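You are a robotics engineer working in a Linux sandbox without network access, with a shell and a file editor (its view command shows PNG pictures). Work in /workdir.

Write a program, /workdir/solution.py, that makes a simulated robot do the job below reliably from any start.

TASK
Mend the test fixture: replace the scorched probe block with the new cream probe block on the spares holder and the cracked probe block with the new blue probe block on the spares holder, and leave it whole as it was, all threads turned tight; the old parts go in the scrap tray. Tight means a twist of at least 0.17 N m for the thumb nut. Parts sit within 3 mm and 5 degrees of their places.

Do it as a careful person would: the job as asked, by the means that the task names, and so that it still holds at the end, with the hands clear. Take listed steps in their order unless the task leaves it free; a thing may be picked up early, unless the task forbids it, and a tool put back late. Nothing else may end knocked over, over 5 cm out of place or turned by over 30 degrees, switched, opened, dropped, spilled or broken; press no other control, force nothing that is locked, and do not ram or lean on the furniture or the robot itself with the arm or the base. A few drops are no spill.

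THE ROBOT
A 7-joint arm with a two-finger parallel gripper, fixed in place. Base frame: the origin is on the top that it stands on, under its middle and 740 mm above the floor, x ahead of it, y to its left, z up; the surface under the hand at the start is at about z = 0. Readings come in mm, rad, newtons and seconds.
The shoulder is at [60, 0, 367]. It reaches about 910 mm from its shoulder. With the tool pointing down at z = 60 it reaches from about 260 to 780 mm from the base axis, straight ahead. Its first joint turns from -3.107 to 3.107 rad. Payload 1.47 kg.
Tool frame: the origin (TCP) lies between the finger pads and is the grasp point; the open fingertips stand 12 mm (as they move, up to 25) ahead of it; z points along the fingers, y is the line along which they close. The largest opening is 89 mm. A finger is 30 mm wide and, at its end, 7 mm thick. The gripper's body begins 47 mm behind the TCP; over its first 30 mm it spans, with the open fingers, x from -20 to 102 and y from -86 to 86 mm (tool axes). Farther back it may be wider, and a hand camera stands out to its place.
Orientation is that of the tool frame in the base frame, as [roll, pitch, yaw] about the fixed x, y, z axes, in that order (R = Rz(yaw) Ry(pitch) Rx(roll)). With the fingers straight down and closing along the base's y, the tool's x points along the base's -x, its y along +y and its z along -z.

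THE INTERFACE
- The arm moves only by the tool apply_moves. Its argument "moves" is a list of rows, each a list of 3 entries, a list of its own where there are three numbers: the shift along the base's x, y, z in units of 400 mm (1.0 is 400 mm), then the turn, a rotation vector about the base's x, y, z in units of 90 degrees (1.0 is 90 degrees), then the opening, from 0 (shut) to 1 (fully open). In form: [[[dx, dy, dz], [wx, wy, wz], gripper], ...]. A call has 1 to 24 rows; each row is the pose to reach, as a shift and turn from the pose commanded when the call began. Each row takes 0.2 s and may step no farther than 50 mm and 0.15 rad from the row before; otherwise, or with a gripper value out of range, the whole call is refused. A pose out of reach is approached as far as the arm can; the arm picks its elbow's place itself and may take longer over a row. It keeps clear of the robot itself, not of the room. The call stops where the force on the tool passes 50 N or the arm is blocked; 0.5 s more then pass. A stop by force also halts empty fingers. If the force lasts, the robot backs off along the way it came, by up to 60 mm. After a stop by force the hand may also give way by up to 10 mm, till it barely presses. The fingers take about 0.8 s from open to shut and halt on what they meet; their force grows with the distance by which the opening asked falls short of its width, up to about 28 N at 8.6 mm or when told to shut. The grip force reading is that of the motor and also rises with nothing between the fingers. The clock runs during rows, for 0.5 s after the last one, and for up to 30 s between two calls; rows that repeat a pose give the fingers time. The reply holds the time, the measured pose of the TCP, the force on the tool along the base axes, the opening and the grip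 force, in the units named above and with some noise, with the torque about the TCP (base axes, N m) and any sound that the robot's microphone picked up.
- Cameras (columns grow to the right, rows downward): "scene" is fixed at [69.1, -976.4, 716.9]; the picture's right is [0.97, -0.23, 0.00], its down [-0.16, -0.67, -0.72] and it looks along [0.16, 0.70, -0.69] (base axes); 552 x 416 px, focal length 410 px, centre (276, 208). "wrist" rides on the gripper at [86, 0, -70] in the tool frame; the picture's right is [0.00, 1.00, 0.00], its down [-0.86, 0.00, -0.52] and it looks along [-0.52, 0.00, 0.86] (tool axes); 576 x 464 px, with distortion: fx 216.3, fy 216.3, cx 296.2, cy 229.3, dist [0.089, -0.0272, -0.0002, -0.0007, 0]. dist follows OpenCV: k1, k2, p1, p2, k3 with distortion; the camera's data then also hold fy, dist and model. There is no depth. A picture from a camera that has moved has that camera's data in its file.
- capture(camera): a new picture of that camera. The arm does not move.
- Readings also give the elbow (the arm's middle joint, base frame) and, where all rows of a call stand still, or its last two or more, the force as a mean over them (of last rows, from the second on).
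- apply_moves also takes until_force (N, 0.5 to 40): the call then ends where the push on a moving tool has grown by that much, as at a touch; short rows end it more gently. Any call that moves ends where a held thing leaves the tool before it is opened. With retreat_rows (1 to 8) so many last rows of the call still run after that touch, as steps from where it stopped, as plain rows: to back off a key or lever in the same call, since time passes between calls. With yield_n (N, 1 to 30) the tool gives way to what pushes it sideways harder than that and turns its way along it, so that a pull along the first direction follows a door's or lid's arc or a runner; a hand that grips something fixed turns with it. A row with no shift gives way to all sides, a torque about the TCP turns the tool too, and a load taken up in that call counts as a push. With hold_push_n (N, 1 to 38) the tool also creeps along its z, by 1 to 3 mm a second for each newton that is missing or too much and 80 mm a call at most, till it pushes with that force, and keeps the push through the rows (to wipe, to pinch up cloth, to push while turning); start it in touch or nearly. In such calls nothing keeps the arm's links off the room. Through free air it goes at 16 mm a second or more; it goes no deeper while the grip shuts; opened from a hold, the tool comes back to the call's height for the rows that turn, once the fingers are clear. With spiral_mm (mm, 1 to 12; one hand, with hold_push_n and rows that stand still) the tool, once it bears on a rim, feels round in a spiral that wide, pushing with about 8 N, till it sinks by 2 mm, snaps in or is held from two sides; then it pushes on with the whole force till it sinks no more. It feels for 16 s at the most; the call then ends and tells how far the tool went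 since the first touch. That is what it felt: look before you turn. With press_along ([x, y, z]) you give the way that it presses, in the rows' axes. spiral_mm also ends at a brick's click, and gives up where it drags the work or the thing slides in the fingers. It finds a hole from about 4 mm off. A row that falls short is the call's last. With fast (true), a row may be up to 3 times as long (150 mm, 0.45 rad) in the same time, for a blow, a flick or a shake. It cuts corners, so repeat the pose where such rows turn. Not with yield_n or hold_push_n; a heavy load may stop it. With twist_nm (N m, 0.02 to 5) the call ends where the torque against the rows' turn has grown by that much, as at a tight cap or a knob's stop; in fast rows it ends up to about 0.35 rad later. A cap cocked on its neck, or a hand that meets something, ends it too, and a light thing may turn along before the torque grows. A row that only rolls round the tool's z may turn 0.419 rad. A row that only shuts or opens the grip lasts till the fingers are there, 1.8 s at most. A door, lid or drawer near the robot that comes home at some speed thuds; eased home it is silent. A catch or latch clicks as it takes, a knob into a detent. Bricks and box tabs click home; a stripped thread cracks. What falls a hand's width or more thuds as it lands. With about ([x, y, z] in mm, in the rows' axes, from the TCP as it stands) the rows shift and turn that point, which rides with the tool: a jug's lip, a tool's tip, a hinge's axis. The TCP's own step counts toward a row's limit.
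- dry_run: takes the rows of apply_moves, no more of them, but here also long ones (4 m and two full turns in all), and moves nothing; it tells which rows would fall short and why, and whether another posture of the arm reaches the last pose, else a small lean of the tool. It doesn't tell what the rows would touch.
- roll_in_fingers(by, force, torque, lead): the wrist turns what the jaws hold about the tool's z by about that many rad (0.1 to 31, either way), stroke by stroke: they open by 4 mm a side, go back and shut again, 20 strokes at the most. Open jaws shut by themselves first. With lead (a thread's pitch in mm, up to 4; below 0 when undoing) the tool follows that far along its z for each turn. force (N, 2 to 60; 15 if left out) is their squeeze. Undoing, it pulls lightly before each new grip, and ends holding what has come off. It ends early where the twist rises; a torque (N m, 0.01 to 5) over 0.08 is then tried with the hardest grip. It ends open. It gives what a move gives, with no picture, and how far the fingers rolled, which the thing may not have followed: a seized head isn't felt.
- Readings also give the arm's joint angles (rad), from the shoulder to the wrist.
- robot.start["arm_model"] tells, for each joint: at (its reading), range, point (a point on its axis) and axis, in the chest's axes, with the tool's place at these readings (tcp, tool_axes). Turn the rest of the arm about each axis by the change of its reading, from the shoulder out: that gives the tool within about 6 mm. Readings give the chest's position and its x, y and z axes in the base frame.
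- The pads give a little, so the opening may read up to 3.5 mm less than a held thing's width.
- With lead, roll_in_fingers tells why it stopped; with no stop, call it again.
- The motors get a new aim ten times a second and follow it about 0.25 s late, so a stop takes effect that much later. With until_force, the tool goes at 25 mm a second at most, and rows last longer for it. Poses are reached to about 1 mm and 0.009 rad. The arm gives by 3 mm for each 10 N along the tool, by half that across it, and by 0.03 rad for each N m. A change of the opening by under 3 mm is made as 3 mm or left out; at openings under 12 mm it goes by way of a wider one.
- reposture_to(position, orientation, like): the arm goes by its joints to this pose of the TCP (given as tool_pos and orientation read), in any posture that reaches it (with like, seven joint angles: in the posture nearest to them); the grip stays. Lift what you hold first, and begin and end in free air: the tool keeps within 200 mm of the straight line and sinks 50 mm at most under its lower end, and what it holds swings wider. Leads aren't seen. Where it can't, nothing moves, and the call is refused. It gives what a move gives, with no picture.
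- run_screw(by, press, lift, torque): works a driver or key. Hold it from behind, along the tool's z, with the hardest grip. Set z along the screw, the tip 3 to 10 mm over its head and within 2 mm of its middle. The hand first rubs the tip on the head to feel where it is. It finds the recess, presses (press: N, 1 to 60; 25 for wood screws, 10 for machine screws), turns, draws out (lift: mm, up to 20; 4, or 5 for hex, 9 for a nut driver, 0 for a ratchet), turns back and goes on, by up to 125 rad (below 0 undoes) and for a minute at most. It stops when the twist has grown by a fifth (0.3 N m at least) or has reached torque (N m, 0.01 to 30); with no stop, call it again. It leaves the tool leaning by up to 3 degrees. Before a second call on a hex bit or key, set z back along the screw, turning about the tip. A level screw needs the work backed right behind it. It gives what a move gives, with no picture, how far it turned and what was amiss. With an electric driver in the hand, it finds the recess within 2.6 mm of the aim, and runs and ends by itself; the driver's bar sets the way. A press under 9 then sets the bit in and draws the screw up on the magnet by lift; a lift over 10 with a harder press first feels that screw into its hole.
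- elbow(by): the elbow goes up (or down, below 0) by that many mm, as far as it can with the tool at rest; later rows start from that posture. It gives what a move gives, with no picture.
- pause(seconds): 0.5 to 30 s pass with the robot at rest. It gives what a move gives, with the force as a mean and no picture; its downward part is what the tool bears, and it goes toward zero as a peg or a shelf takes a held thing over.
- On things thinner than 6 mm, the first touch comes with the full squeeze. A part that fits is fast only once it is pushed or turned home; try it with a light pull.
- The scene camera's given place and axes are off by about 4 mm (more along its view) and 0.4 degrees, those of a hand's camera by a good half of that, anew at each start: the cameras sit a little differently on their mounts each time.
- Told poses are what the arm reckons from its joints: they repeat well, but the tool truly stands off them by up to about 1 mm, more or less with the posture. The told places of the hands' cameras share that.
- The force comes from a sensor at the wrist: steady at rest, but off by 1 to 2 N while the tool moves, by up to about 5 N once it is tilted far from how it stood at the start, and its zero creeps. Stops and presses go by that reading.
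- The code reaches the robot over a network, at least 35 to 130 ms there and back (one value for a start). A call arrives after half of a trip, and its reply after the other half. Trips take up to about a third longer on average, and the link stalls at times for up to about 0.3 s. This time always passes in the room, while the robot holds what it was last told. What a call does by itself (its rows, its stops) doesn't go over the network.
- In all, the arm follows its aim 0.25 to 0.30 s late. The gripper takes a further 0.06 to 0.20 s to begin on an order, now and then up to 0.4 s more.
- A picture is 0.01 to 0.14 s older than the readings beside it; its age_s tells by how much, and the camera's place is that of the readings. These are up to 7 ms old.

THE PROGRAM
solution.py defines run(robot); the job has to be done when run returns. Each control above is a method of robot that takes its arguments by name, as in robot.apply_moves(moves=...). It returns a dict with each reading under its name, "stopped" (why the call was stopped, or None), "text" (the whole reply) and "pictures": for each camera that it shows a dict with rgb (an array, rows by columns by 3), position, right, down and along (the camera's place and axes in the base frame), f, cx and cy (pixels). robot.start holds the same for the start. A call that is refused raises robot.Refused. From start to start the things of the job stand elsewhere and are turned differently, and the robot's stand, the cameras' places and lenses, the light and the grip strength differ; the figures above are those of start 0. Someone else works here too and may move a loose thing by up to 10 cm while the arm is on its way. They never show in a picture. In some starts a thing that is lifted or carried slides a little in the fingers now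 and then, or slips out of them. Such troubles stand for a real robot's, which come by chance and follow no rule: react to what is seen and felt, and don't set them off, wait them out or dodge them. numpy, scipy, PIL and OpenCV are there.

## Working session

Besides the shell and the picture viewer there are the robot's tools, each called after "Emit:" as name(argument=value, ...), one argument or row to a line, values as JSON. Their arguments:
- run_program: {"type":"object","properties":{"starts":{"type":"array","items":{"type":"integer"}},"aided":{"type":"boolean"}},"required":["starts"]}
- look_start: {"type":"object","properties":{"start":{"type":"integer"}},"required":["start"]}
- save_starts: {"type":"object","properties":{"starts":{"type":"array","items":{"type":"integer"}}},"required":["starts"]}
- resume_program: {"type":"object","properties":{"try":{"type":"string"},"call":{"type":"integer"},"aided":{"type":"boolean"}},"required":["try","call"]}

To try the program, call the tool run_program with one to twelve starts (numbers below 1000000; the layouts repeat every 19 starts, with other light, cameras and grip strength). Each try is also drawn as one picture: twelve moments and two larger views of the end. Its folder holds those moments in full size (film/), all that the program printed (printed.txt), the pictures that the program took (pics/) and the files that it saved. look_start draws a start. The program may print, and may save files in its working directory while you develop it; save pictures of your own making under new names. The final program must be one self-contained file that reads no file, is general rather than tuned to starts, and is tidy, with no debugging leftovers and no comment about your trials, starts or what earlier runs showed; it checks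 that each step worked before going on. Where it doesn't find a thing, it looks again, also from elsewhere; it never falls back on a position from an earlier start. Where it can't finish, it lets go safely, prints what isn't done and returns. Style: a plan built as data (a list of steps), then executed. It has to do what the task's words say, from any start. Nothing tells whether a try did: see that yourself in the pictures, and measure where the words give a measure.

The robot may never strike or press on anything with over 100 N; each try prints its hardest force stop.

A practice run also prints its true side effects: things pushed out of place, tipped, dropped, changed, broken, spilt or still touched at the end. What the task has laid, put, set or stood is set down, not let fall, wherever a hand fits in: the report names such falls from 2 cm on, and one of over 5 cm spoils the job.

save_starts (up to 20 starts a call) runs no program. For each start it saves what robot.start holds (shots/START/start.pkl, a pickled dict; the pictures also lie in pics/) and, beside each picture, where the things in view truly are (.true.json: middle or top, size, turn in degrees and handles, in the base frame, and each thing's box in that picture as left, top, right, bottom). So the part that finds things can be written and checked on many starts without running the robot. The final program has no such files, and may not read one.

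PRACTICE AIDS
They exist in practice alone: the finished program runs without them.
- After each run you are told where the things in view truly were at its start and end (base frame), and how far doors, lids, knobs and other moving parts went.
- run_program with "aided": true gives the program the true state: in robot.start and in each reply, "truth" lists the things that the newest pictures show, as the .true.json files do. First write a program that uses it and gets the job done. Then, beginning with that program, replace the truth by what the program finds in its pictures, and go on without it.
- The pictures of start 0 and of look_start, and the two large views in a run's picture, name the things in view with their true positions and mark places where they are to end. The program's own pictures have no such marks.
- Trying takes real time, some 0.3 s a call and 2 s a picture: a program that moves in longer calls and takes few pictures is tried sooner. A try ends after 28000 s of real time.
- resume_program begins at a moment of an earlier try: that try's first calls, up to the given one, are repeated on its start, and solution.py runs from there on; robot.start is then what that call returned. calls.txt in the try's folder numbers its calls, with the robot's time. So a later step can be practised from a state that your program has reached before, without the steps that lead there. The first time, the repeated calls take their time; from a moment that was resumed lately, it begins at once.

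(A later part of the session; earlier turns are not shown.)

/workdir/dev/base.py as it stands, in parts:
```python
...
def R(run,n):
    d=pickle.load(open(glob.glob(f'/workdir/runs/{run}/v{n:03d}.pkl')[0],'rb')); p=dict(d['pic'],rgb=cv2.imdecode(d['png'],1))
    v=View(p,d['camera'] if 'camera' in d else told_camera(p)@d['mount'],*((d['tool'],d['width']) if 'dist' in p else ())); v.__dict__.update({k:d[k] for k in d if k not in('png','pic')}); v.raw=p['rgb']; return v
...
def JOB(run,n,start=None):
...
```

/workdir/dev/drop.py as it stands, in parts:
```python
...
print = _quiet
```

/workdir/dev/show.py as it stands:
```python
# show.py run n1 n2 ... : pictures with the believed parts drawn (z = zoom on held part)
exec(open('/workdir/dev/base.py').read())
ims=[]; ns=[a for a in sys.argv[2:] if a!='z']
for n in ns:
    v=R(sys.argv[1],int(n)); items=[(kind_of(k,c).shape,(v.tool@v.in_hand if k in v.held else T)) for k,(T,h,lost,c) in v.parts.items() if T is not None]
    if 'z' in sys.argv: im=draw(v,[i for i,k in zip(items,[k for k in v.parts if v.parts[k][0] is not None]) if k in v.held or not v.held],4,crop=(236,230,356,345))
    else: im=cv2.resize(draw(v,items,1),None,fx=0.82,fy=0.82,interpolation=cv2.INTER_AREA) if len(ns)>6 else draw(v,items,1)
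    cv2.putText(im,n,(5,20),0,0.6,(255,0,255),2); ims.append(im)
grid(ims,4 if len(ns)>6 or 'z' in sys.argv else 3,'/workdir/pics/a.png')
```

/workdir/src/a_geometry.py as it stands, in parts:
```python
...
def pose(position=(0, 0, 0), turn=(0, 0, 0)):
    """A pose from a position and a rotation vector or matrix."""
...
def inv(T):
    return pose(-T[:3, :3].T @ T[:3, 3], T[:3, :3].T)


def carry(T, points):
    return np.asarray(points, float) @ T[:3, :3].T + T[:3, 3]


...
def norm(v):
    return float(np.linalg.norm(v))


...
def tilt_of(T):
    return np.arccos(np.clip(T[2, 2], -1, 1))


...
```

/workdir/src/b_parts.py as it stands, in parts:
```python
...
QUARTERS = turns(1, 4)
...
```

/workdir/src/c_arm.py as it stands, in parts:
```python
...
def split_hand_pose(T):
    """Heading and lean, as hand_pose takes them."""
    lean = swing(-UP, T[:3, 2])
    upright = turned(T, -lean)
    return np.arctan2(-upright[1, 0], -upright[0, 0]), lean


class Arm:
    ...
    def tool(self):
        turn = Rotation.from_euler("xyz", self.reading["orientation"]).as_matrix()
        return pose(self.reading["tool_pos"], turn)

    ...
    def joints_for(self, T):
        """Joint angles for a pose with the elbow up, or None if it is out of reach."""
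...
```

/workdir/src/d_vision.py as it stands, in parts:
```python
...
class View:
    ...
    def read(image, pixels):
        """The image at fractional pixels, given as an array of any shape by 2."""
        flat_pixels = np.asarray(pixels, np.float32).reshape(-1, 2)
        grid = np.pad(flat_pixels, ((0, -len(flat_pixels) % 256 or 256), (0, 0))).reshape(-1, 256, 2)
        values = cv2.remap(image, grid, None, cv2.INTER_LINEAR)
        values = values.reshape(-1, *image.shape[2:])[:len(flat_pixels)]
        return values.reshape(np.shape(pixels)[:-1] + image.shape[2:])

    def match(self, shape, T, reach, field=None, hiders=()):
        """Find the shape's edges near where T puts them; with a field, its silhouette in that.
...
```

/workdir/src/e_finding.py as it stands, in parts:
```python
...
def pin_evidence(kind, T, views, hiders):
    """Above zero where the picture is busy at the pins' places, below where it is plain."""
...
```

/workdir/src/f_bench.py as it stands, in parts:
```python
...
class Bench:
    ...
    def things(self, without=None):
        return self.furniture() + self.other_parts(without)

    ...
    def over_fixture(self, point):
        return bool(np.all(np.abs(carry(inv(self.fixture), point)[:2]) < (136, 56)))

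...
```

```bash
cd /workdir; cat > /tmp/t.py <<'EOF'
exec(open('/workdir/dev/base.py').read())
for n in range(86,96):
    v=R('037_start73',n); h,l=split_hand_pose(v.tool); j,_=JOB('037_start73',n)
    print(n,v.tool[:3,3],'head %.2f'%h,'lean',l,np.array(v.joints),j.arm.joints_for(v.tool))
print(j.arm.limits.T, j.fixture[:3,3])
EOF
python /tmp/t.py; sed -n 200,214p runs/037_start73/trace.txt | cut -c1-170
```

```text
86 [315.6 105.1  63.9] head -2.64 lean [-0. -0.  0.] [ 0.27  0.17  0.07  2.91 -0.2   0.07  0.03] [ 0.38  0.17  0.    2.91 -0.03  0.06 -0.09]
87 [315.3 105.1  55.1] head -2.73 lean [-0. -0.  0.] [ 0.32  0.21  0.02  2.9  -0.19  0.03  0.11] [ 0.39  0.21  0.    2.9  -0.02  0.02 -0.01]
88 [337.3 260.3 109.2] head -2.62 lean [ 0.  0. -0.] [ 0.38  0.2   0.35  2.57 -0.18  0.39  0.36] [0.75 0.18 0.   2.58 0.   0.38 0.23]
89 [337.2 260.6 128.6] head -0.65 lean [-0. -0.  0.] [-0.05  0.17  0.77  2.57 -0.28  0.46 -1.54] [ 0.76  0.12  0.    2.58 -0.    0.44 -1.74]
90 [337.2 260.6 128.6] head -0.65 lean [-0. -0.  0.] [-0.05  0.17  0.77  2.57 -0.28  0.46 -1.54] [ 0.76  0.12  0.    2.58 -0.    0.44 -1.74]
91 [337.2 260.6 128.6] head -0.65 lean [-0. -0.  0.] [-0.05  0.17  0.77  2.57 -0.28  0.46 -1.54] [ 0.76  0.12  0.    2.58 -0.    0.44 -1.74]
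92 [396.  111.8  62. ] head -0.24 lean [-0.12 -0.51  0.  ] [ 0.05  0.32  0.29  2.63 -2.19  0.44 -0.45] [ 0.36  0.31  0.    2.61 -2.23  0.36 -0.35]
93 [410.9 108.1  57.2] head -0.25 lean [-0.13 -0.51  0.  ] [ 0.04  0.36  0.27  2.59 -2.2   0.43 -0.46] [ 0.33  0.35  0.    2.57 -2.24  0.35 -0.36]
94 [497.4  82.8 150.5] head 2.65 lean [ 0.58 -0.36  0.  ] [-1.02  0.77  0.98  2.09 -3.04 -0.34 -3.02] [ 0.05  0.19  0.    2.48  1.5   0.54 -0.84]
95 [497.4  82.8 150.5] head 2.65 lean [ 0.58 -0.36  0.  ] [-1.02  0.77  0.98  2.09 -3.04 -0.34 -3.02] [ 0.05  0.19  0.    2.48  1.5   0.54 -0.84]
[[-3.05 -2.02 -3.05 -0.05 -3.05 -1.66 -3.05]
 [ 3.05  2.06  3.05  3.16  3.05  3.11  3.05]] [449.62 260.55   0.  ]
[852 p88] set_opening 34.0 -> 34.0 
[865 p88] call roll_in_fingers 4.0 z 98.4 w 35.6 j [0.731, 0.223, 0.021, 2.571, -0.003, 0.349, 2.0] None {'fingers rolled': 3.997} 
[882 p88] call roll_in_fingers 4.0 z 98.5 w 35.2 j [0.745, 0.222, 0.007, 2.573, 0.0, 0.347, 2.002] None {'fingers rolled': 3.997} 
[899 p88] call roll_in_fingers 4.0 z 97.8 w 34.4 j [0.763, 0.223, -0.009, 2.574, 0.005, 0.342, 1.993] None {'fingers rolled': 3.997} 
[915 p88] call roll_in_fingers 4.0 z 97.1 w 34.4 j [0.782, 0.227, -0.024, 2.573, 0.012, 0.34, 1.997] None {'fingers rolled': 3.997} 
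[932 p88] call roll_in_fingers 4.0 z 96.2 w 34.4 j [0.784, 0.23, -0.024, 2.571, 0.014, 0.34, 1.991] None {'fingers rolled': 3.997} 
[949 p88] call roll_in_fingers 4.0 z 95.7 w 34.4 j [0.78, 0.23, -0.024, 2.574, 0.031, 0.333, 1.969] None {'fingers rolled': 3.997} 
[965 p88] call roll_in_fingers 4.0 z 95.4 w 34.4 j [0.789, 0.232, -0.031, 2.574, 0.028, 0.333, 1.979] None {'fingers rolled': 3.997} 
[982 p88] call roll_in_fingers 4.0 z 94.6 w 34.4 j [0.801, 0.232, -0.042, 2.58, 0.037, 0.321, 1.974] None {'fingers rolled': 3.997} 
[999 p88] call roll_in_fingers 4.0 z 94.6 w 34.4 j [0.798, 0.234, -0.04, 2.576, 0.038, 0.326, 1.97] None {'fingers rolled': 3.997} 
[1023 p88] call roll_in_fingers 4.0 z 94.2 w 34.4 j [0.37, 0.257, 0.342, 2.564, -0.262, 0.346, -0.024] the twist at the wrist rose to the torque asked for {'fingers rolle
[1038 p88] call roll_in_fingers 4.0 z 93.8 w 35.6 j [0.058, 0.307, 0.618, 2.55, -0.492, 0.38, -1.381] the twist at the wrist rose to the torque asked for {'fingers rolled
[1040 p89] confirm [-111.7   -0.1   73.3] yaw 0.1 tilt 0.0 d [-0.  -0.  -0.7] share 0.83
[1040 p89] Done: screw the first thumb nut tight
[1040 p89] route stops 0 None 
```

```bash
cd /workdir; awk -F'[p\\]]' '{n=$2+0; if(n>=53 && n<=125) print}' runs/037_start77/trace.txt | grep -v "route stops 3\|call pause\|set_opening" | cut -c1-175 | head -70
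```

```text
[665 p53] confirm [-191.6   50.2   14.3] yaw -2.3 tilt 23.1 d [0.2 0.7 0. ] share 0.56
[669 p53] feel True short [ 0.  -0.3 -0.4] F [0.4, 0.1, 0.2] M [-0.01, 0.05, -0.01]  
[673 p53] feel True short [0.  0.1 0.5] F [0.6, 0.3, 0.5] M [-0.02, 0.09, -0.02]  
[673 p54] refit_held d [-0.1  0.  -0.1] [-0.  -0.1  0. ] share 0.63 kept 0.63 at [-191.4   50.2   41. ] yaw -2.3 tilt 23.2 
[673 p54] route stops 0 w 44 grasp [-6.7 -0.  24.5] to [-20.  -0.  45.] yaw 0.0 tilt 0.0 
[674 p54] follow {} stopped in row 6: the held thing left the tool; the commanded pose is now the measured one at [-118.3   28.7  129.9] yaw -1.9 tilt 178.3 w 33.5 
[674 p54] Trouble (fit the new cream block): a move did not arrive: stopped in row 6: the held thing left the tool; the commanded pose is now the measured one
[693 p57] result cream n2 s12 [-136.1 -112.7   22. ] yaw 33.7 tilt 90.0 share 0.72 lead 0.01 (3.6s)
[707 p57] call reposture_to  z 109.6 w 88.9 j [0.901, 0.382, 0.051, 2.257, -0.037, 0.504, -2.651] None {} 
[709 p58] result cream n3 s13 [-136.1 -112.7   22. ] yaw 33.3 tilt 90.0 share 0.70 lead 0.07 (5.9s)
[709 p58] route stops 0 w 22 grasp [ -0.  -20.5  29.1] to [-20.  -0.  45.] yaw 0.0 tilt 0.0 
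[725 p58] call elbow 200 z 109.9 w 32.0 j [1.681, 0.351, -0.319, 2.78, 0.675, -0.428, 0.136] None {} 
[726 p59] confirm [-136.2 -112.9   22. ] yaw 31.4 tilt 90.0 d [ 0.2 -0.1  0. ] share 0.87
[730 p59] feel True short [0.1 0.4 0. ] F [0.5, 0.0, 0.6] M [-0.01, 0.11, 0.04]  
[734 p59] feel True short [ 0.4 -0.9 -0.3] F [0.7, 0.3, 0.2] M [-0.04, 0.13, 0.03]  
[734 p60] refit_held d [ 0.2 -0.1  0.1] [-0.  -0.1 -0. ] share 0.91 kept 0.91 at [-136.8 -113.4   47.8] yaw 31.4 tilt 89.9 
[734 p60] route stops 0 w 22 grasp [ -0.  -20.4  29.3] to [-20.  -0.  45.] yaw 0.0 tilt 0.0 
[741 p60] DROP new cream block at [-55.2 -42.7 116.5] yaw 7.2 tilt 29.1 w 11.9
[741 p60] Trouble (fit the new cream block): a move did not arrive: stopped: the held thing left the tool
[749 p60] call reposture_to  z 257.0 w 88.9 j [1.265, 0.01, -0.028, 2.243, 0.002, 0.885, 0.543] None {} 
[762 p63] result cream n2 s18 [-29.7   3.4  69.6] yaw -86.1 tilt 11.8 share 0.46 lead 0.01 (4.2s)
[771 p64] result cream n3 s13 [-28.2  -0.5  78. ] yaw -89.9 tilt 127.8 share 0.43 lead 0.05 (6.1s)
[787 p65] result cream n4 s14 [-37.3  -7.3  62.5] yaw 156.4 tilt 87.6 share 0.35 lead 0.00 (7.4s)
[799 p66] result cream n4 s15 [-37.9  -0.2  65.9] yaw 6.5 tilt 82.1 share 0.34 lead 0.02 (8.3s)
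[813 p67] result cream n4 s22 [-40.   -4.6  61.2] yaw 7.4 tilt 92.3 share 0.34 lead 0.01 (9.0s)
[837 p71] call reposture_to  z 157.8 w 88.9 j [0.96, 0.545, 0.002, 1.806, 0.003, 0.789, 1.834] None {} 
[840 p72] result cream n2 s12 [ -52.3 -225.2   18.3] yaw -119.3 tilt 92.5 share 0.60 lead 0.13 (3.8s)
[840 p72] route stops 0 None 
[840 p74] route stops 1 w 44 grasp [-22.7   0.   -0. ] to [-320.  -274.8   11. ] yaw -179.8 tilt 90.0 (2.0s)
[852 p75] confirm [ -52.4 -225.4   18.3] yaw -116.8 tilt 92.5 d [ 0.1 -0.1  0. ] share 0.48
[856 p75] feel True short [-0.1 -0.1 -0.1] F [0.5, -0.5, 0.3] M [0.09, 0.08, 0.01]  
[860 p75] feel True short [-0.1  0.1  0.4] F [0.6, 0.0, -0.2] M [0.0, 0.09, -0.01]  
[860 p76] refit_held d [-0.  0. -0.] [ 0.  0. -0.] share 0.27 kept 0.27 at [ -52.2 -225.4   44.7] yaw -116.7 tilt 92.6 
[870 p78] feel False short [ 0.6  0.5 13. ] F [0.6, 0.1, 0.4] M [-0.01, 0.11, 0.0] stopped in row 3: the force on the tool changed by 
[873 p78] Trouble (fit the new cream block): the part cannot be made out in the fingers
[887 p80] result cream n2 s12 [-353.8 -261.4   11. ] yaw 0.2 tilt 90.0 share 0.66 lead 0.07 (3.6s)
[887 p80] route stops 0 None 
[887 p82] route stops 1 w 44 grasp [22.7 -0.  -0. ] to [-590.  -289.8   11. ] yaw 0.2 tilt 90.0 
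[905 p83] confirm [-353.8 -261.4   11. ] yaw 0.0 tilt 90.0 d [0.1 0.  0. ] share 0.63
[908 p83] feel True short [-0.   0.1  0.3] F [0.6, 0.0, 0.5] M [0.01, 0.08, -0.01]  
[912 p83] feel True short [-0.3 -0.1  0.1] F [0.7, 0.0, -0.3] M [0.0, 0.11, -0.02]  
[912 p84] refit_held d [-0.7 -0.2  0.7] [-0.   2.5 -0. ] share 0.89 kept 0.70 at [-353.9 -260.3   36.1] yaw 109.3 tilt 92.5 
[912 p84] route stops 0 None 
[912 p84] route stops 1 w 44 grasp [23.8 -0.1 -1.8] to [-590.  -289.8   11. ] yaw 0.2 tilt 90.0 
[924 p84] follow {} stopped in row 18: the held thing left the tool; the commanded pose is now the measured one at [-582.3 -290.9   90.1] yaw -176.1 tilt 177.7 w 33.5 
[924 p84] Trouble (fit the new cream block): a move did not arrive: stopped in row 18: the held thing left the tool; the commanded pose is now the measured one
[954 p89] call reposture_to  z 97.1 w 88.9 j [0.553, 1.098, 0.01, 1.012, -0.014, 1.03, -2.121] None {} 
[967 p90] call reposture_to  z 157.5 w 88.9 j [0.621, 0.937, -0.012, 1.127, 0.007, 1.072, 2.115] None {} 
[983 p92] call reposture_to  z 118.4 w 88.9 j [0.684, 0.878, 0.003, 1.459, 0.01, 0.501, -1.484] None {} 
[995 p93] call reposture_to  z 120.8 w 88.9 j [1.347, 1.182, -0.01, 0.887, 0.007, 0.775, 2.318] None {} 
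[1013 p98] call reposture_to  z 251.6 w 88.9 j [1.311, 0.084, 0.033, 2.169, -0.003, 0.887, 0.75] None {} 
[1024 p99] call reposture_to  z 131.9 w 88.9 j [1.18, 0.428, 0.051, 2.093, -0.038, 0.625, -1.955] None {} 
[1026 p100] result cream n2 s12 [-32.3 -11.   69.9] yaw 90.2 tilt 35.7 share 0.46 lead 0.03 (3.2s)
[1040 p100] call reposture_to  z 191.4 w 88.9 j [1.321, 0.288, 0.009, 2.093, -0.003, 0.757, 2.316] None {} 
[1043 p101] result cream n3 s13 [-32.8 -10.7  70.4] yaw -72.5 tilt 56.2 share 0.41 lead 0.00 (4.8s)
[1055 p101] call reposture_to  z 131.1 w 88.9 j [1.265, 0.372, 0.024, 2.185, -0.01, 0.586, -0.342] None {} 
[1058 p102] result cream n4 s14 [-31.1  -5.3  64. ] yaw 92.3 tilt 51.4 share 0.33 lead 0.02 (6.5s)
[1069 p103] result cream n4 s15 [-33.8 -13.6  42.8] yaw -45.0 tilt 1.9 share 0.29 lead 0.08 (8.8s)
[1087 p104] result cream n4 s10 [-35.2 -13.   42.9] yaw -43.5 tilt 1.3 share 0.32 lead 0.09 (7.8s)
[1107 p105] result cream n4 s17 [-34.9  -7.7  69.3] yaw -89.4 tilt 37.3 share 0.36 lead 0.00 (8.5s)
[1120 p105] call reposture_to  z 310.1 w 88.9 j [1.592, -0.276, 0.063, 2.377, 0.017, 1.038, 2.096] None {} 
[1139 p113] result cream n2 s12 [-12.5 -10.4  62.5] yaw -89.4 tilt 95.0 share 0.46 lead 0.04 (4.2s)
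[1152 p114] result cream n3 s13 [-19.1  -4.3  55.7] yaw -56.7 tilt 97.2 share 0.36 lead 0.01 (6.3s)
[1162 p115] result cream n4 s8 [-12.8  -6.7  63.9] yaw -89.0 tilt 94.5 share 0.32 lead 0.00 (7.4s)
[1177 p116] result cream n4 s9 [-26.    4.3  55.1] yaw 90.5 tilt 93.2 share 0.32 lead 0.01 (7.5s)
[1190 p117] result cream n4 s16 [-26.6   3.8  57.1] yaw 91.2 tilt 94.1 share 0.36 lead 0.02 (8.5s)
[1204 p118] result cream n4 s11 [-34.4   3.5  57.9] yaw -33.8 tilt 89.5 share 0.33 lead 0.01 (7.8s)
[1216 p121] Trouble (fit the new cream block): the part is nowhere to be seen
[1229 p121] call reposture_to  z 157.6 w 88.9 j [-0.108, 0.099, -0.021, 2.484, 0.014, 0.555, 0.84] None {} 
```

```bash
cd /workdir; awk -F'[p\\]]' '{n=$2+0; if(n>=66 && n<=90) print}' runs/037_start78/trace.txt | grep -v "route stops 3\|call pause\|set_opening" | cut -c1-175 | head -40; tail -12 runs/037_start78/trace.txt | cut -c1-175
```

```text
[748 p66] confirm [21.4 -0.8 45. ] yaw -0.2 tilt 0.0 d [ 0.4 -1.6  0. ] share 0.68
[748 p66] Done: fit the new blue block
[761 p66] call reposture_to  z 155.9 w 88.8 j [0.103, 0.087, -0.026, 2.505, 0.005, 0.548, 2.48] None {} 
[766 p68] confirm [-59.1  -0.8  45. ] yaw -0.6 tilt 0.0 d [ 0.1 -1.2  0. ] share 0.68
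[766 p68] confirm [59.7 -0.7 45. ] yaw -0.5 tilt 0.0 d [-0.6 -0.3  0. ] share 0.85
[766 p68] confirm [-19.8  -0.9  45. ] yaw -2.1 tilt 0.0 d [-0.6  0.   0. ] share 0.68
[766 p68] confirm [21.4 -0.5 45. ] yaw -0.5 tilt 0.0 d [ 0.3  0.2 -0. ] share 0.56
[766 p68] Done: check that all blocks sit in their pockets
[766 p68] route stops 0 w 50 grasp [ 0.  -0.  21.1] to [ 0.  0. 60.] yaw 0.0 tilt 0.0 
[771 p69] confirm [  40.4 -225.5    4. ] yaw -0.1 tilt 0.0 d [-0.2 -0.2 -0. ] share 0.86
[775 p69] feel True short [ 0.4 -0.4  0.4] F [-0.1, 0.1, 0.8] M [-0.02, 0.0, 0.0]  
[779 p69] feel True short [-0.4  0.2 -0.4] F [0.0, 0.0, -1.6] M [-0.01, 0.0, -0.01]  
[779 p70] refit_held d [-0.1 -0.   0.1] [-0.   0.2 -0.1] share 0.74 kept 0.74 at [  39.4 -225.6   29.2] yaw 0.0 tilt 0.3 
[779 p70] route stops 0 w 50 grasp [ 0.8  0.  21.6] to [ 0.  0. 60.] yaw 0.0 tilt 0.0 
[783 p71] refit_held d [-0.  0. -0.] [-0.   0.1 -0. ] share 0.80 kept 0.80 at [-0.4  0.2 84.6] yaw 0.1 tilt 0.2 
[786 p71] feel True short [ 0.1 -0.3  0.3] F [0.2, 0.1, -1.6] M [-0.02, 0.04, 0.0]  
[790 p71] feel False short [ 0.5 -0.1 10.1] F [-0.2, 0.0, -1.6] M [0.0, 0.0, -0.01] stopped in row 5: the force on the tool changed by 
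[797 p71] DROP plate at [ 0.1  0.1 84.8] yaw -0.1 tilt 0.2 w 39.6
[797 p71] Trouble (put the guide plate back): a move did not arrive: stopped: the held thing left the tool
[816 p73] result pale n2 s3 [-0.5  0.1 65.5] yaw -179.9 tilt 3.0 share 0.78 lead 0.78 (5.3s)
[816 p73] route stops 0 w 50 grasp [ 0.  -0.  21.1] to [ 0.  0. 60.] yaw 0.0 tilt 0.0 
[828 p74] confirm [-0.9  0.1 65.5] yaw 0.1 tilt 3.0 d [-0.3  0.3  0. ] share 0.85
[832 p74] feel True short [-0.4 -0.1 -0.3] F [-0.3, 0.1, 0.7] M [-0.02, -0.03, 0.0]  
[836 p74] feel True short [-0.5  0.5 -0. ] F [0.0, 0.2, -1.7] M [-0.03, 0.02, -0.01]  
[836 p75] refit_held d [ 0.1  0.  -0.1] [0.  0.2 0. ] share 0.83 kept 0.83 at [-1.4  0.  91.9] yaw 0.1 tilt 3.1 
[836 p75] route stops 0 w 50 grasp [-0.2  0.  20.7] to [ 0.  0. 60.] yaw 0.0 tilt 0.0 
[838 p76] refit_held d [ 0. -0. -0.] [0.  0.1 0. ] share 0.83 kept 0.83 at [ 0.1 -0.1 85.2] yaw 0.2 tilt 0.4 
[841 p76] feel True short [-0.1 -0.2  0.2] F [0.2, -0.1, -1.4] M [0.0, 0.04, -0.01]  
[845 p76] feel False short [ 0.3 -0.2  9.5] F [-0.4, -0.3, 0.6] M [-0.04, 0.04, -0.02] stopped in row 4: the force on the tool changed by 
[849 p77] refit_held d [ 0.  0. -0.] [ 0.  0. -0.] share 0.83 kept 0.83 at [-0.8  0.1 85. ] yaw 0.3 tilt 0.1 
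[852 p77] feel True short [ 0.1 -0.3 -0.6] F [0.1, -0.1, -1.4] M [0.01, 0.02, 0.0]  
[855 p77] feel False short [ 0.5 -0.3  9.6] F [-0.1, 0.1, -0.3] M [-0.06, 0.06, -0.01] stopped in row 4: the force on the tool changed by 
[860 p78] refit_held d [ 0. -0. -0.] [0. 0. 0.] share 0.82 kept 0.82 at [ 0.3 -0.5 84.3] yaw 0.2 tilt 0.1 
[864 p78] feel False short [0.4 0.2 4.6] F [0.3, 0.2, -1.7] M [-0.03, 0.04, 0.0] stopped in row 3: the force on the tool changed by 
[867 p79] refit_held d [ 0.  0. -0.] [0.  0.2 0. ] share 0.83 kept 0.83 at [-0.6  0.4 84.9] yaw 0.4 tilt 0.2 
[870 p79] feel True short [-0.2  0.3  0.1] F [0.2, 0.0, -1.5] M [0.0, 0.03, 0.0]  
[874 p79] feel False short [0.3 0.4 9.1] F [0.4, 0.3, -1.4] M [-0.05, 0.04, 0.0] stopped in row 3: the force on the tool changed by 
[878 p80] refit_held d [ 0. -0. -0.] [0. 0. 0.] share 0.82 kept 0.82 at [-0.1  1.1 84.8] yaw -0.0 tilt 0.1 
[881 p80] feel True short [-0.3 -0.   0.1] F [0.0, 0.3, -1.5] M [-0.03, 0.0, 0.0]  
[885 p80] feel False short [-0.1 -0.2  6.9] F [-0.1, -0.2, -0.5] M [-0.02, 0.01, -0.01] stopped in row 4: the force on the tool changed by 
[2301 p221] call pause  z 152.1 w 88.4 j [-0.298, 1.105, 1.377, 2.033, 1.576, -1.051, -3.065] None {} 
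[2302 p221] call elbow 200 z 152.0 w 88.4 j [-0.291, 1.075, 1.358, 2.033, 1.595, -1.023, -3.065] None {} 
[2303 p221] follow {} it ended elsewhere at [-151.6  215.9  153.4] yaw 142.3 tilt 159.7 w 88.4 
[2303 p221] Trouble (put the guide plate back): a move did not arrive: it ended elsewhere
[2304 p221] call pause  z 153.6 w 88.4 j [-0.328, 1.07, 1.365, 2.042, 1.604, -1.014, -3.065] None {} 
[2305 p221] call elbow 200 z 153.6 w 88.4 j [-0.328, 1.07, 1.365, 2.042, 1.604, -1.014, -3.065] None {} 
[2307 p221] follow {} it ended elsewhere at [-147.6  216.   154.5] yaw 141.8 tilt 159.6 w 88.4 
[2307 p221] Trouble (put the guide plate back): a move did not arrive: it ended elsewhere
[2308 p221] call pause  z 154.4 w 88.4 j [-0.333, 1.068, 1.365, 2.039, 1.607, -1.014, -3.067] None {} 
[2309 p221] call elbow 200 z 154.4 w 88.4 j [-0.333, 1.068, 1.365, 2.039, 1.607, -1.014, -3.067] None {} 
[2319 p221] call reposture_to  z 309.8 w 88.4 j [-0.075, -0.59, 0.002, 2.621, 0.005, 1.108, 0.36] None {} 
[2322 p222] Not done: put the guide plate back; screw the first thumb nut tight; screw the second thumb nut tight; check that the scorched block lies in the tray; check that t
```

```bash
cd /workdir; awk -F'[p\\]]' '{n=$2+0; if(n>=59 && n<=66) print}' runs/037_start78/trace.txt | grep -v "route stops 3\|call pause" | cut -c1-175; grep "result blue" runs/037_start78/trace.txt | head -4;  python dev/show.py 037_start78 62 65 66 67 68 73
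```

```text
[697 p59] result blue n2 s12 [230.9  15.2  14.9] yaw -26.1 tilt 0.9 share 0.82 lead 0.16 
[697 p60] find_tray None 
[706 p62] find_tray [269.8   1.   -0. ] yaw 179.8 tilt 0.0 
[706 p62] confirm [295.4   1.2  15. ] yaw -2.8 tilt 0.0 d [-0.3  0.5  0. ] share 0.80
[706 p62] confirm [230.7  15.3  14.9] yaw -26.0 tilt 0.9 d [-0.1  0.2 -0. ] share 0.92
[706 p62] Done: put the cracked block in the scrap tray
[706 p62] route stops 0 w 44 grasp [12.2  0.  24.3] to [20.  0. 45.] yaw 0.0 tilt 0.0 (2.7s)
[719 p63] confirm [-188.7 -151.2   16.9] yaw 11.7 tilt 16.6 d [-0.  -0.3  0. ] share 0.88
[723 p63] feel True short [-0.3 -0.2 -0.1] F [0.7, 0.3, 0.8] M [-0.09, -0.01, 0.07]  
[724 p63] set_opening 34.0 -> 44.0 
[726 p63] feel True short [-0.2  0.2 -0.5] F [0.3, 0.2, 0.6] M [-0.09, -0.06, 0.02]  
[726 p64] refit_held d [0.4 0.  3.3] [-0.  11.8  0. ] share 0.95 kept 0.76 at [-191.7 -151.6   40.8] yaw 14.3 tilt 12.8 
[726 p64] route stops 0 w 44 grasp [ 9.6  0.1 28.1] to [20.  0. 45.] yaw 0.0 tilt 0.0 
[740 p65] refit_held d [-0.5 -0.   2.9] [-0.   8.1  0. ] share 0.84 kept 0.63 at [18.3  0.1 56.1] yaw -0.2 tilt 7.9 
[743 p65] feel True short [0.3 0.2 0.5] F [0.4, 0.1, 0.6] M [-0.07, -0.02, 0.03]  
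[745 p65] feel True short [ 0.4 -0.6  3.4] F [0.2, 0.2, 2.0] M [-0.09, 0.02, 0.05] stopped in row 4: the force on the tool changed by 
[746 p65] set_opening 54.0 -> 54.0 
[748 p66] confirm [21.4 -0.8 45. ] yaw -0.2 tilt 0.0 d [ 0.4 -1.6  0. ] share 0.68
[748 p66] Done: fit the new blue block
[761 p66] call reposture_to  z 155.9 w 88.8 j [0.103, 0.087, -0.026, 2.505, 0.005, 0.548, 2.48] None {} 
[81 p17] result blue n2 s12 [-189.  -150.9   16.9] yaw 11.0 tilt 16.6 share 0.90 lead 0.18 
[697 p59] result blue n2 s12 [230.9  15.2  14.9] yaw -26.1 tilt 0.9 share 0.82 lead 0.16 
```

View /workdir/pics/a.png

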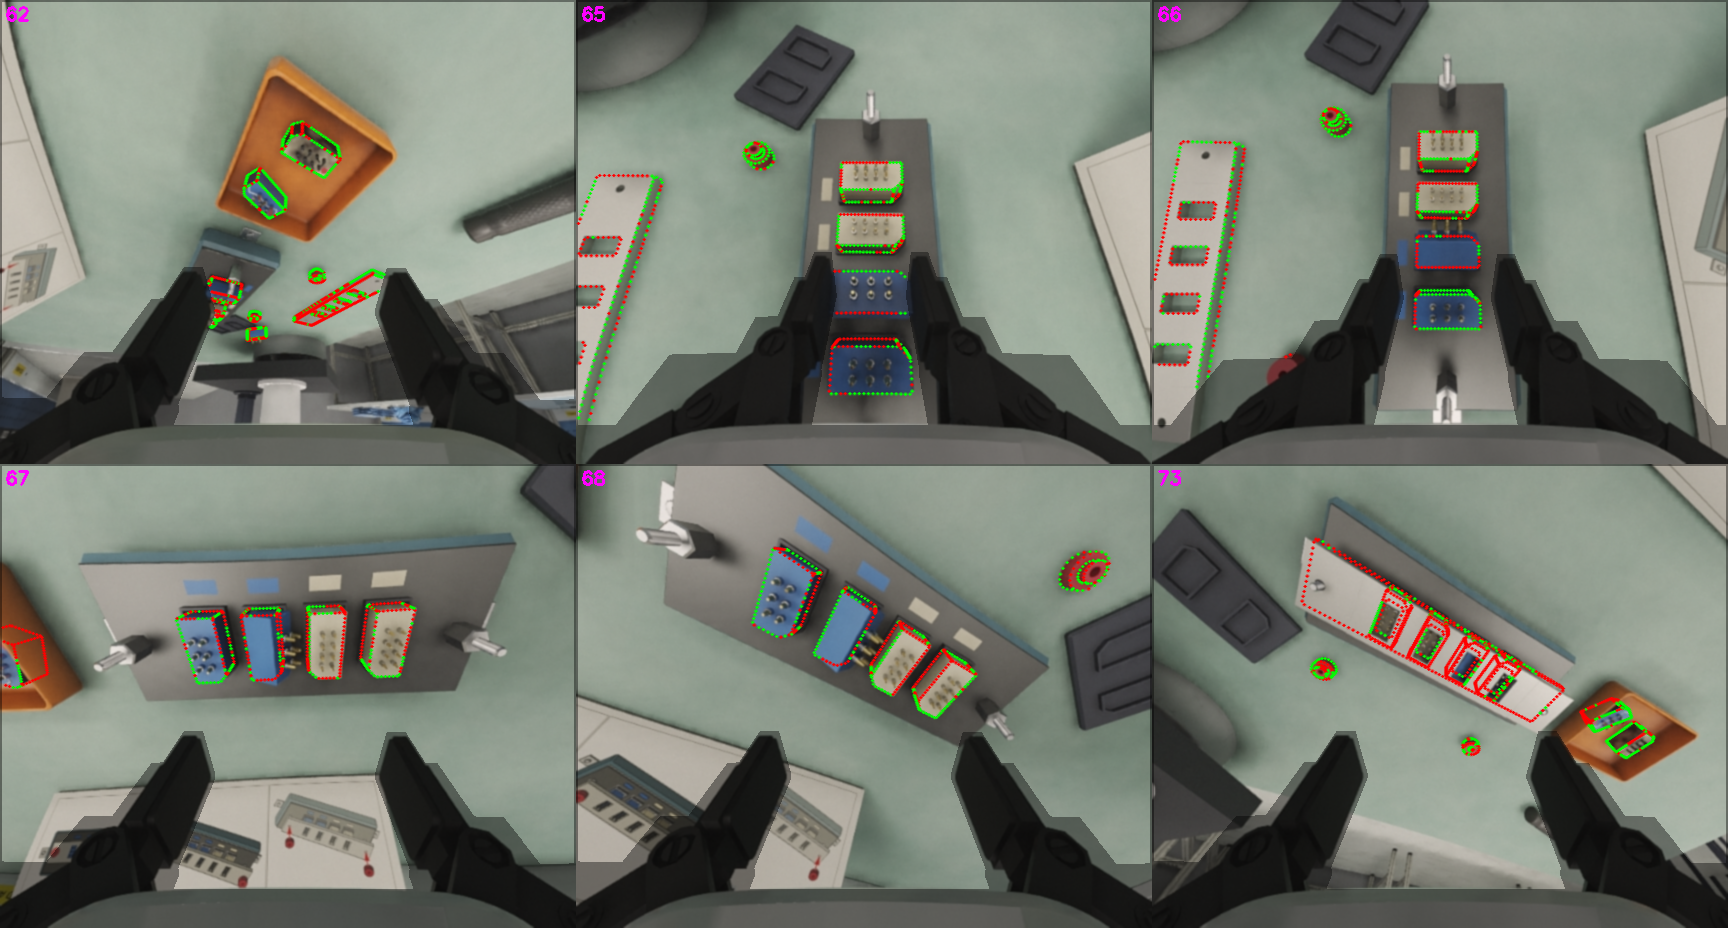

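```bash
cd /workdir; cat > /tmp/t.py <<'EOF'
exec(open('/workdir/dev/base.py').read())
import re,os
for n in (66,67,68):
    j,v=JOB('037_start78',n)
    for k,p in j.parts.items():
        if len(p.kind.pins) and p.pose is not None and j.over_fixture(p.pose[:3,3]): print(n,k,'%.2f'%pin_evidence(p.kind,p.pose,[v],j.things(p)),['%.2f'%pin_evidence(p.kind,p.pose@t,[v],j.things(p)) for t in QUARTERS[1:]])
rows=[]
for d in sorted(glob.glob('/workdir/runs/0[23][0578]_start*')):
    run=os.path.basename(d)
    if not os.path.exists(d+'/trace.txt'): continue
    for line in open(d+'/trace.txt'):
        m=re.match(r'\[\d+ p(\d+)\] confirm \[([^\]]*)\].*share (\S+)',line)
        if not m or float(m[3])<0.45: continue
        n=int(m[1]); xyz=np.array(m[2].split(),float)
        try: j,v=JOB(run,n); j2,_=JOB(run,n+1)
        except Exception: continue
        for k,p in j2.parts.items():
            if len(p.kind.pins) and p.pose is not None and not p.lost and p is not j2.held and norm(carry(inv(j.fixture),p.pose[:3,3])-xyz)<1.5:
                e=[pin_evidence(p.kind,p.pose@t,[v],j2.things(p)) for t in QUARTERS]
                rows.append((e[0],max(e[1:]),run,n,str(k),round(np.degrees(tilt_of(p.pose))),xyz))
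print(len(rows)); rows.sort(key=lambda r:r[0])
for r in rows[:25]: print('%.2f %.2f'%r[:2],*r[2:])
print(np.percentile([r[0] for r in rows],[1,5,25,50]))
EOF
timeout 570 python /tmp/t.py; python dev/show.py 037_start77 61 62 63 64 85 86
```

```text
66 -60 0.47 ['0.09', '0.00', '0.03']
66 60 0.50 ['-0.00', '0.00', '0.05']
66 new cream block 0.39 ['0.17', '0.00', '0.11']
66 new blue block -0.40 ['-0.03', '0.00', '0.25']
67 -60 0.44 ['0.09', '0.00', '0.09']
67 60 0.50 ['0.02', '0.00', '-0.01']
67 new cream block 0.45 ['0.09', '0.00', '-0.02']
67 new blue block -0.40 ['0.11', '0.00', '0.06']
68 -60 0.46 ['0.10', '0.00', '0.03']
68 60 0.50 ['-0.02', '0.00', '-0.04']
68 new cream block 0.46 ['0.18', '0.00', '0.05']
68 new blue block -0.44 ['-0.04', '0.00', '0.16']
416
-0.44 0.21 037_start78 68 new blue block 0 [21.4 -0.5 45. ]
-0.43 0.23 037_start78 66 new blue block 0 [21.4 -0.8 45. ]
0.02 0.38 037_start75 136 scorched block 105 [252.4 -32.3  20.8]
0.02 0.37 037_start75 69 scorched block 105 [252.4 -32.   20.8]
0.02 0.02 037_start72 58 new cream block 90 [-299.1  205.6   11. ]
0.04 0.00 037_start75 55 new cream block 90 [-411.5  274.    11. ]
0.06 0.37 037_start75 49 scorched block 105 [252.9 -31.3  20.8]
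0.08 0.00 037_start72 90 new blue block 90 [-314.1  266.    11. ]
0.08 0.00 035_start60 105 cracked block 90 [245.5  -0.3  15. ]
0.08 0.00 035_start60 108 cracked block 90 [245.9  -0.6  15. ]
0.08 0.44 037_start79 49 scorched block 91 [300.5   1.3  15.3]
0.09 0.04 035_start61 93 new blue block 90 [-260.  -229.9   11. ]
0.15 0.14 028_start44 68 new blue block 90 [ -39.1 -335.5   11. ]
0.16 0.33 030_start53 47 scorched block 91 [263.7  12.9  15.1]
0.17 0.36 030_start53 54 scorched block 91 [263.4  12.7  15.1]
0.17 0.16 037_start70 116 cracked block 90 [283.1   0.3  15. ]
0.17 0.20 037_start70 119 cracked block 90 [283.3   0.5  15. ]
0.18 0.29 037_start75 133 scorched block 105 [253.  -31.8  20.8]
0.20 0.45 037_start79 113 scorched block 91 [300.2   0.8  15.3]
0.21 0.42 037_start79 77 scorched block 91 [300.    1.1  15.3]
0.23 0.00 037_start74 86 new cream block 90 [-250.1  169.6   11. ]
0.24 0.35 037_start75 91 new blue block 90 [-517.3  318.4   11. ]
0.25 0.27 030_start53 106 scorched block 91 [235.9   1.8  15.3]
0.25 0.20 037_start71 54 scorched block 91 [223.5  14.   15.2]
0.25 0.19 037_start71 67 scorched block 91 [223.4  14.1  15.2]
[0.03 0.24 0.46 0.49]
```

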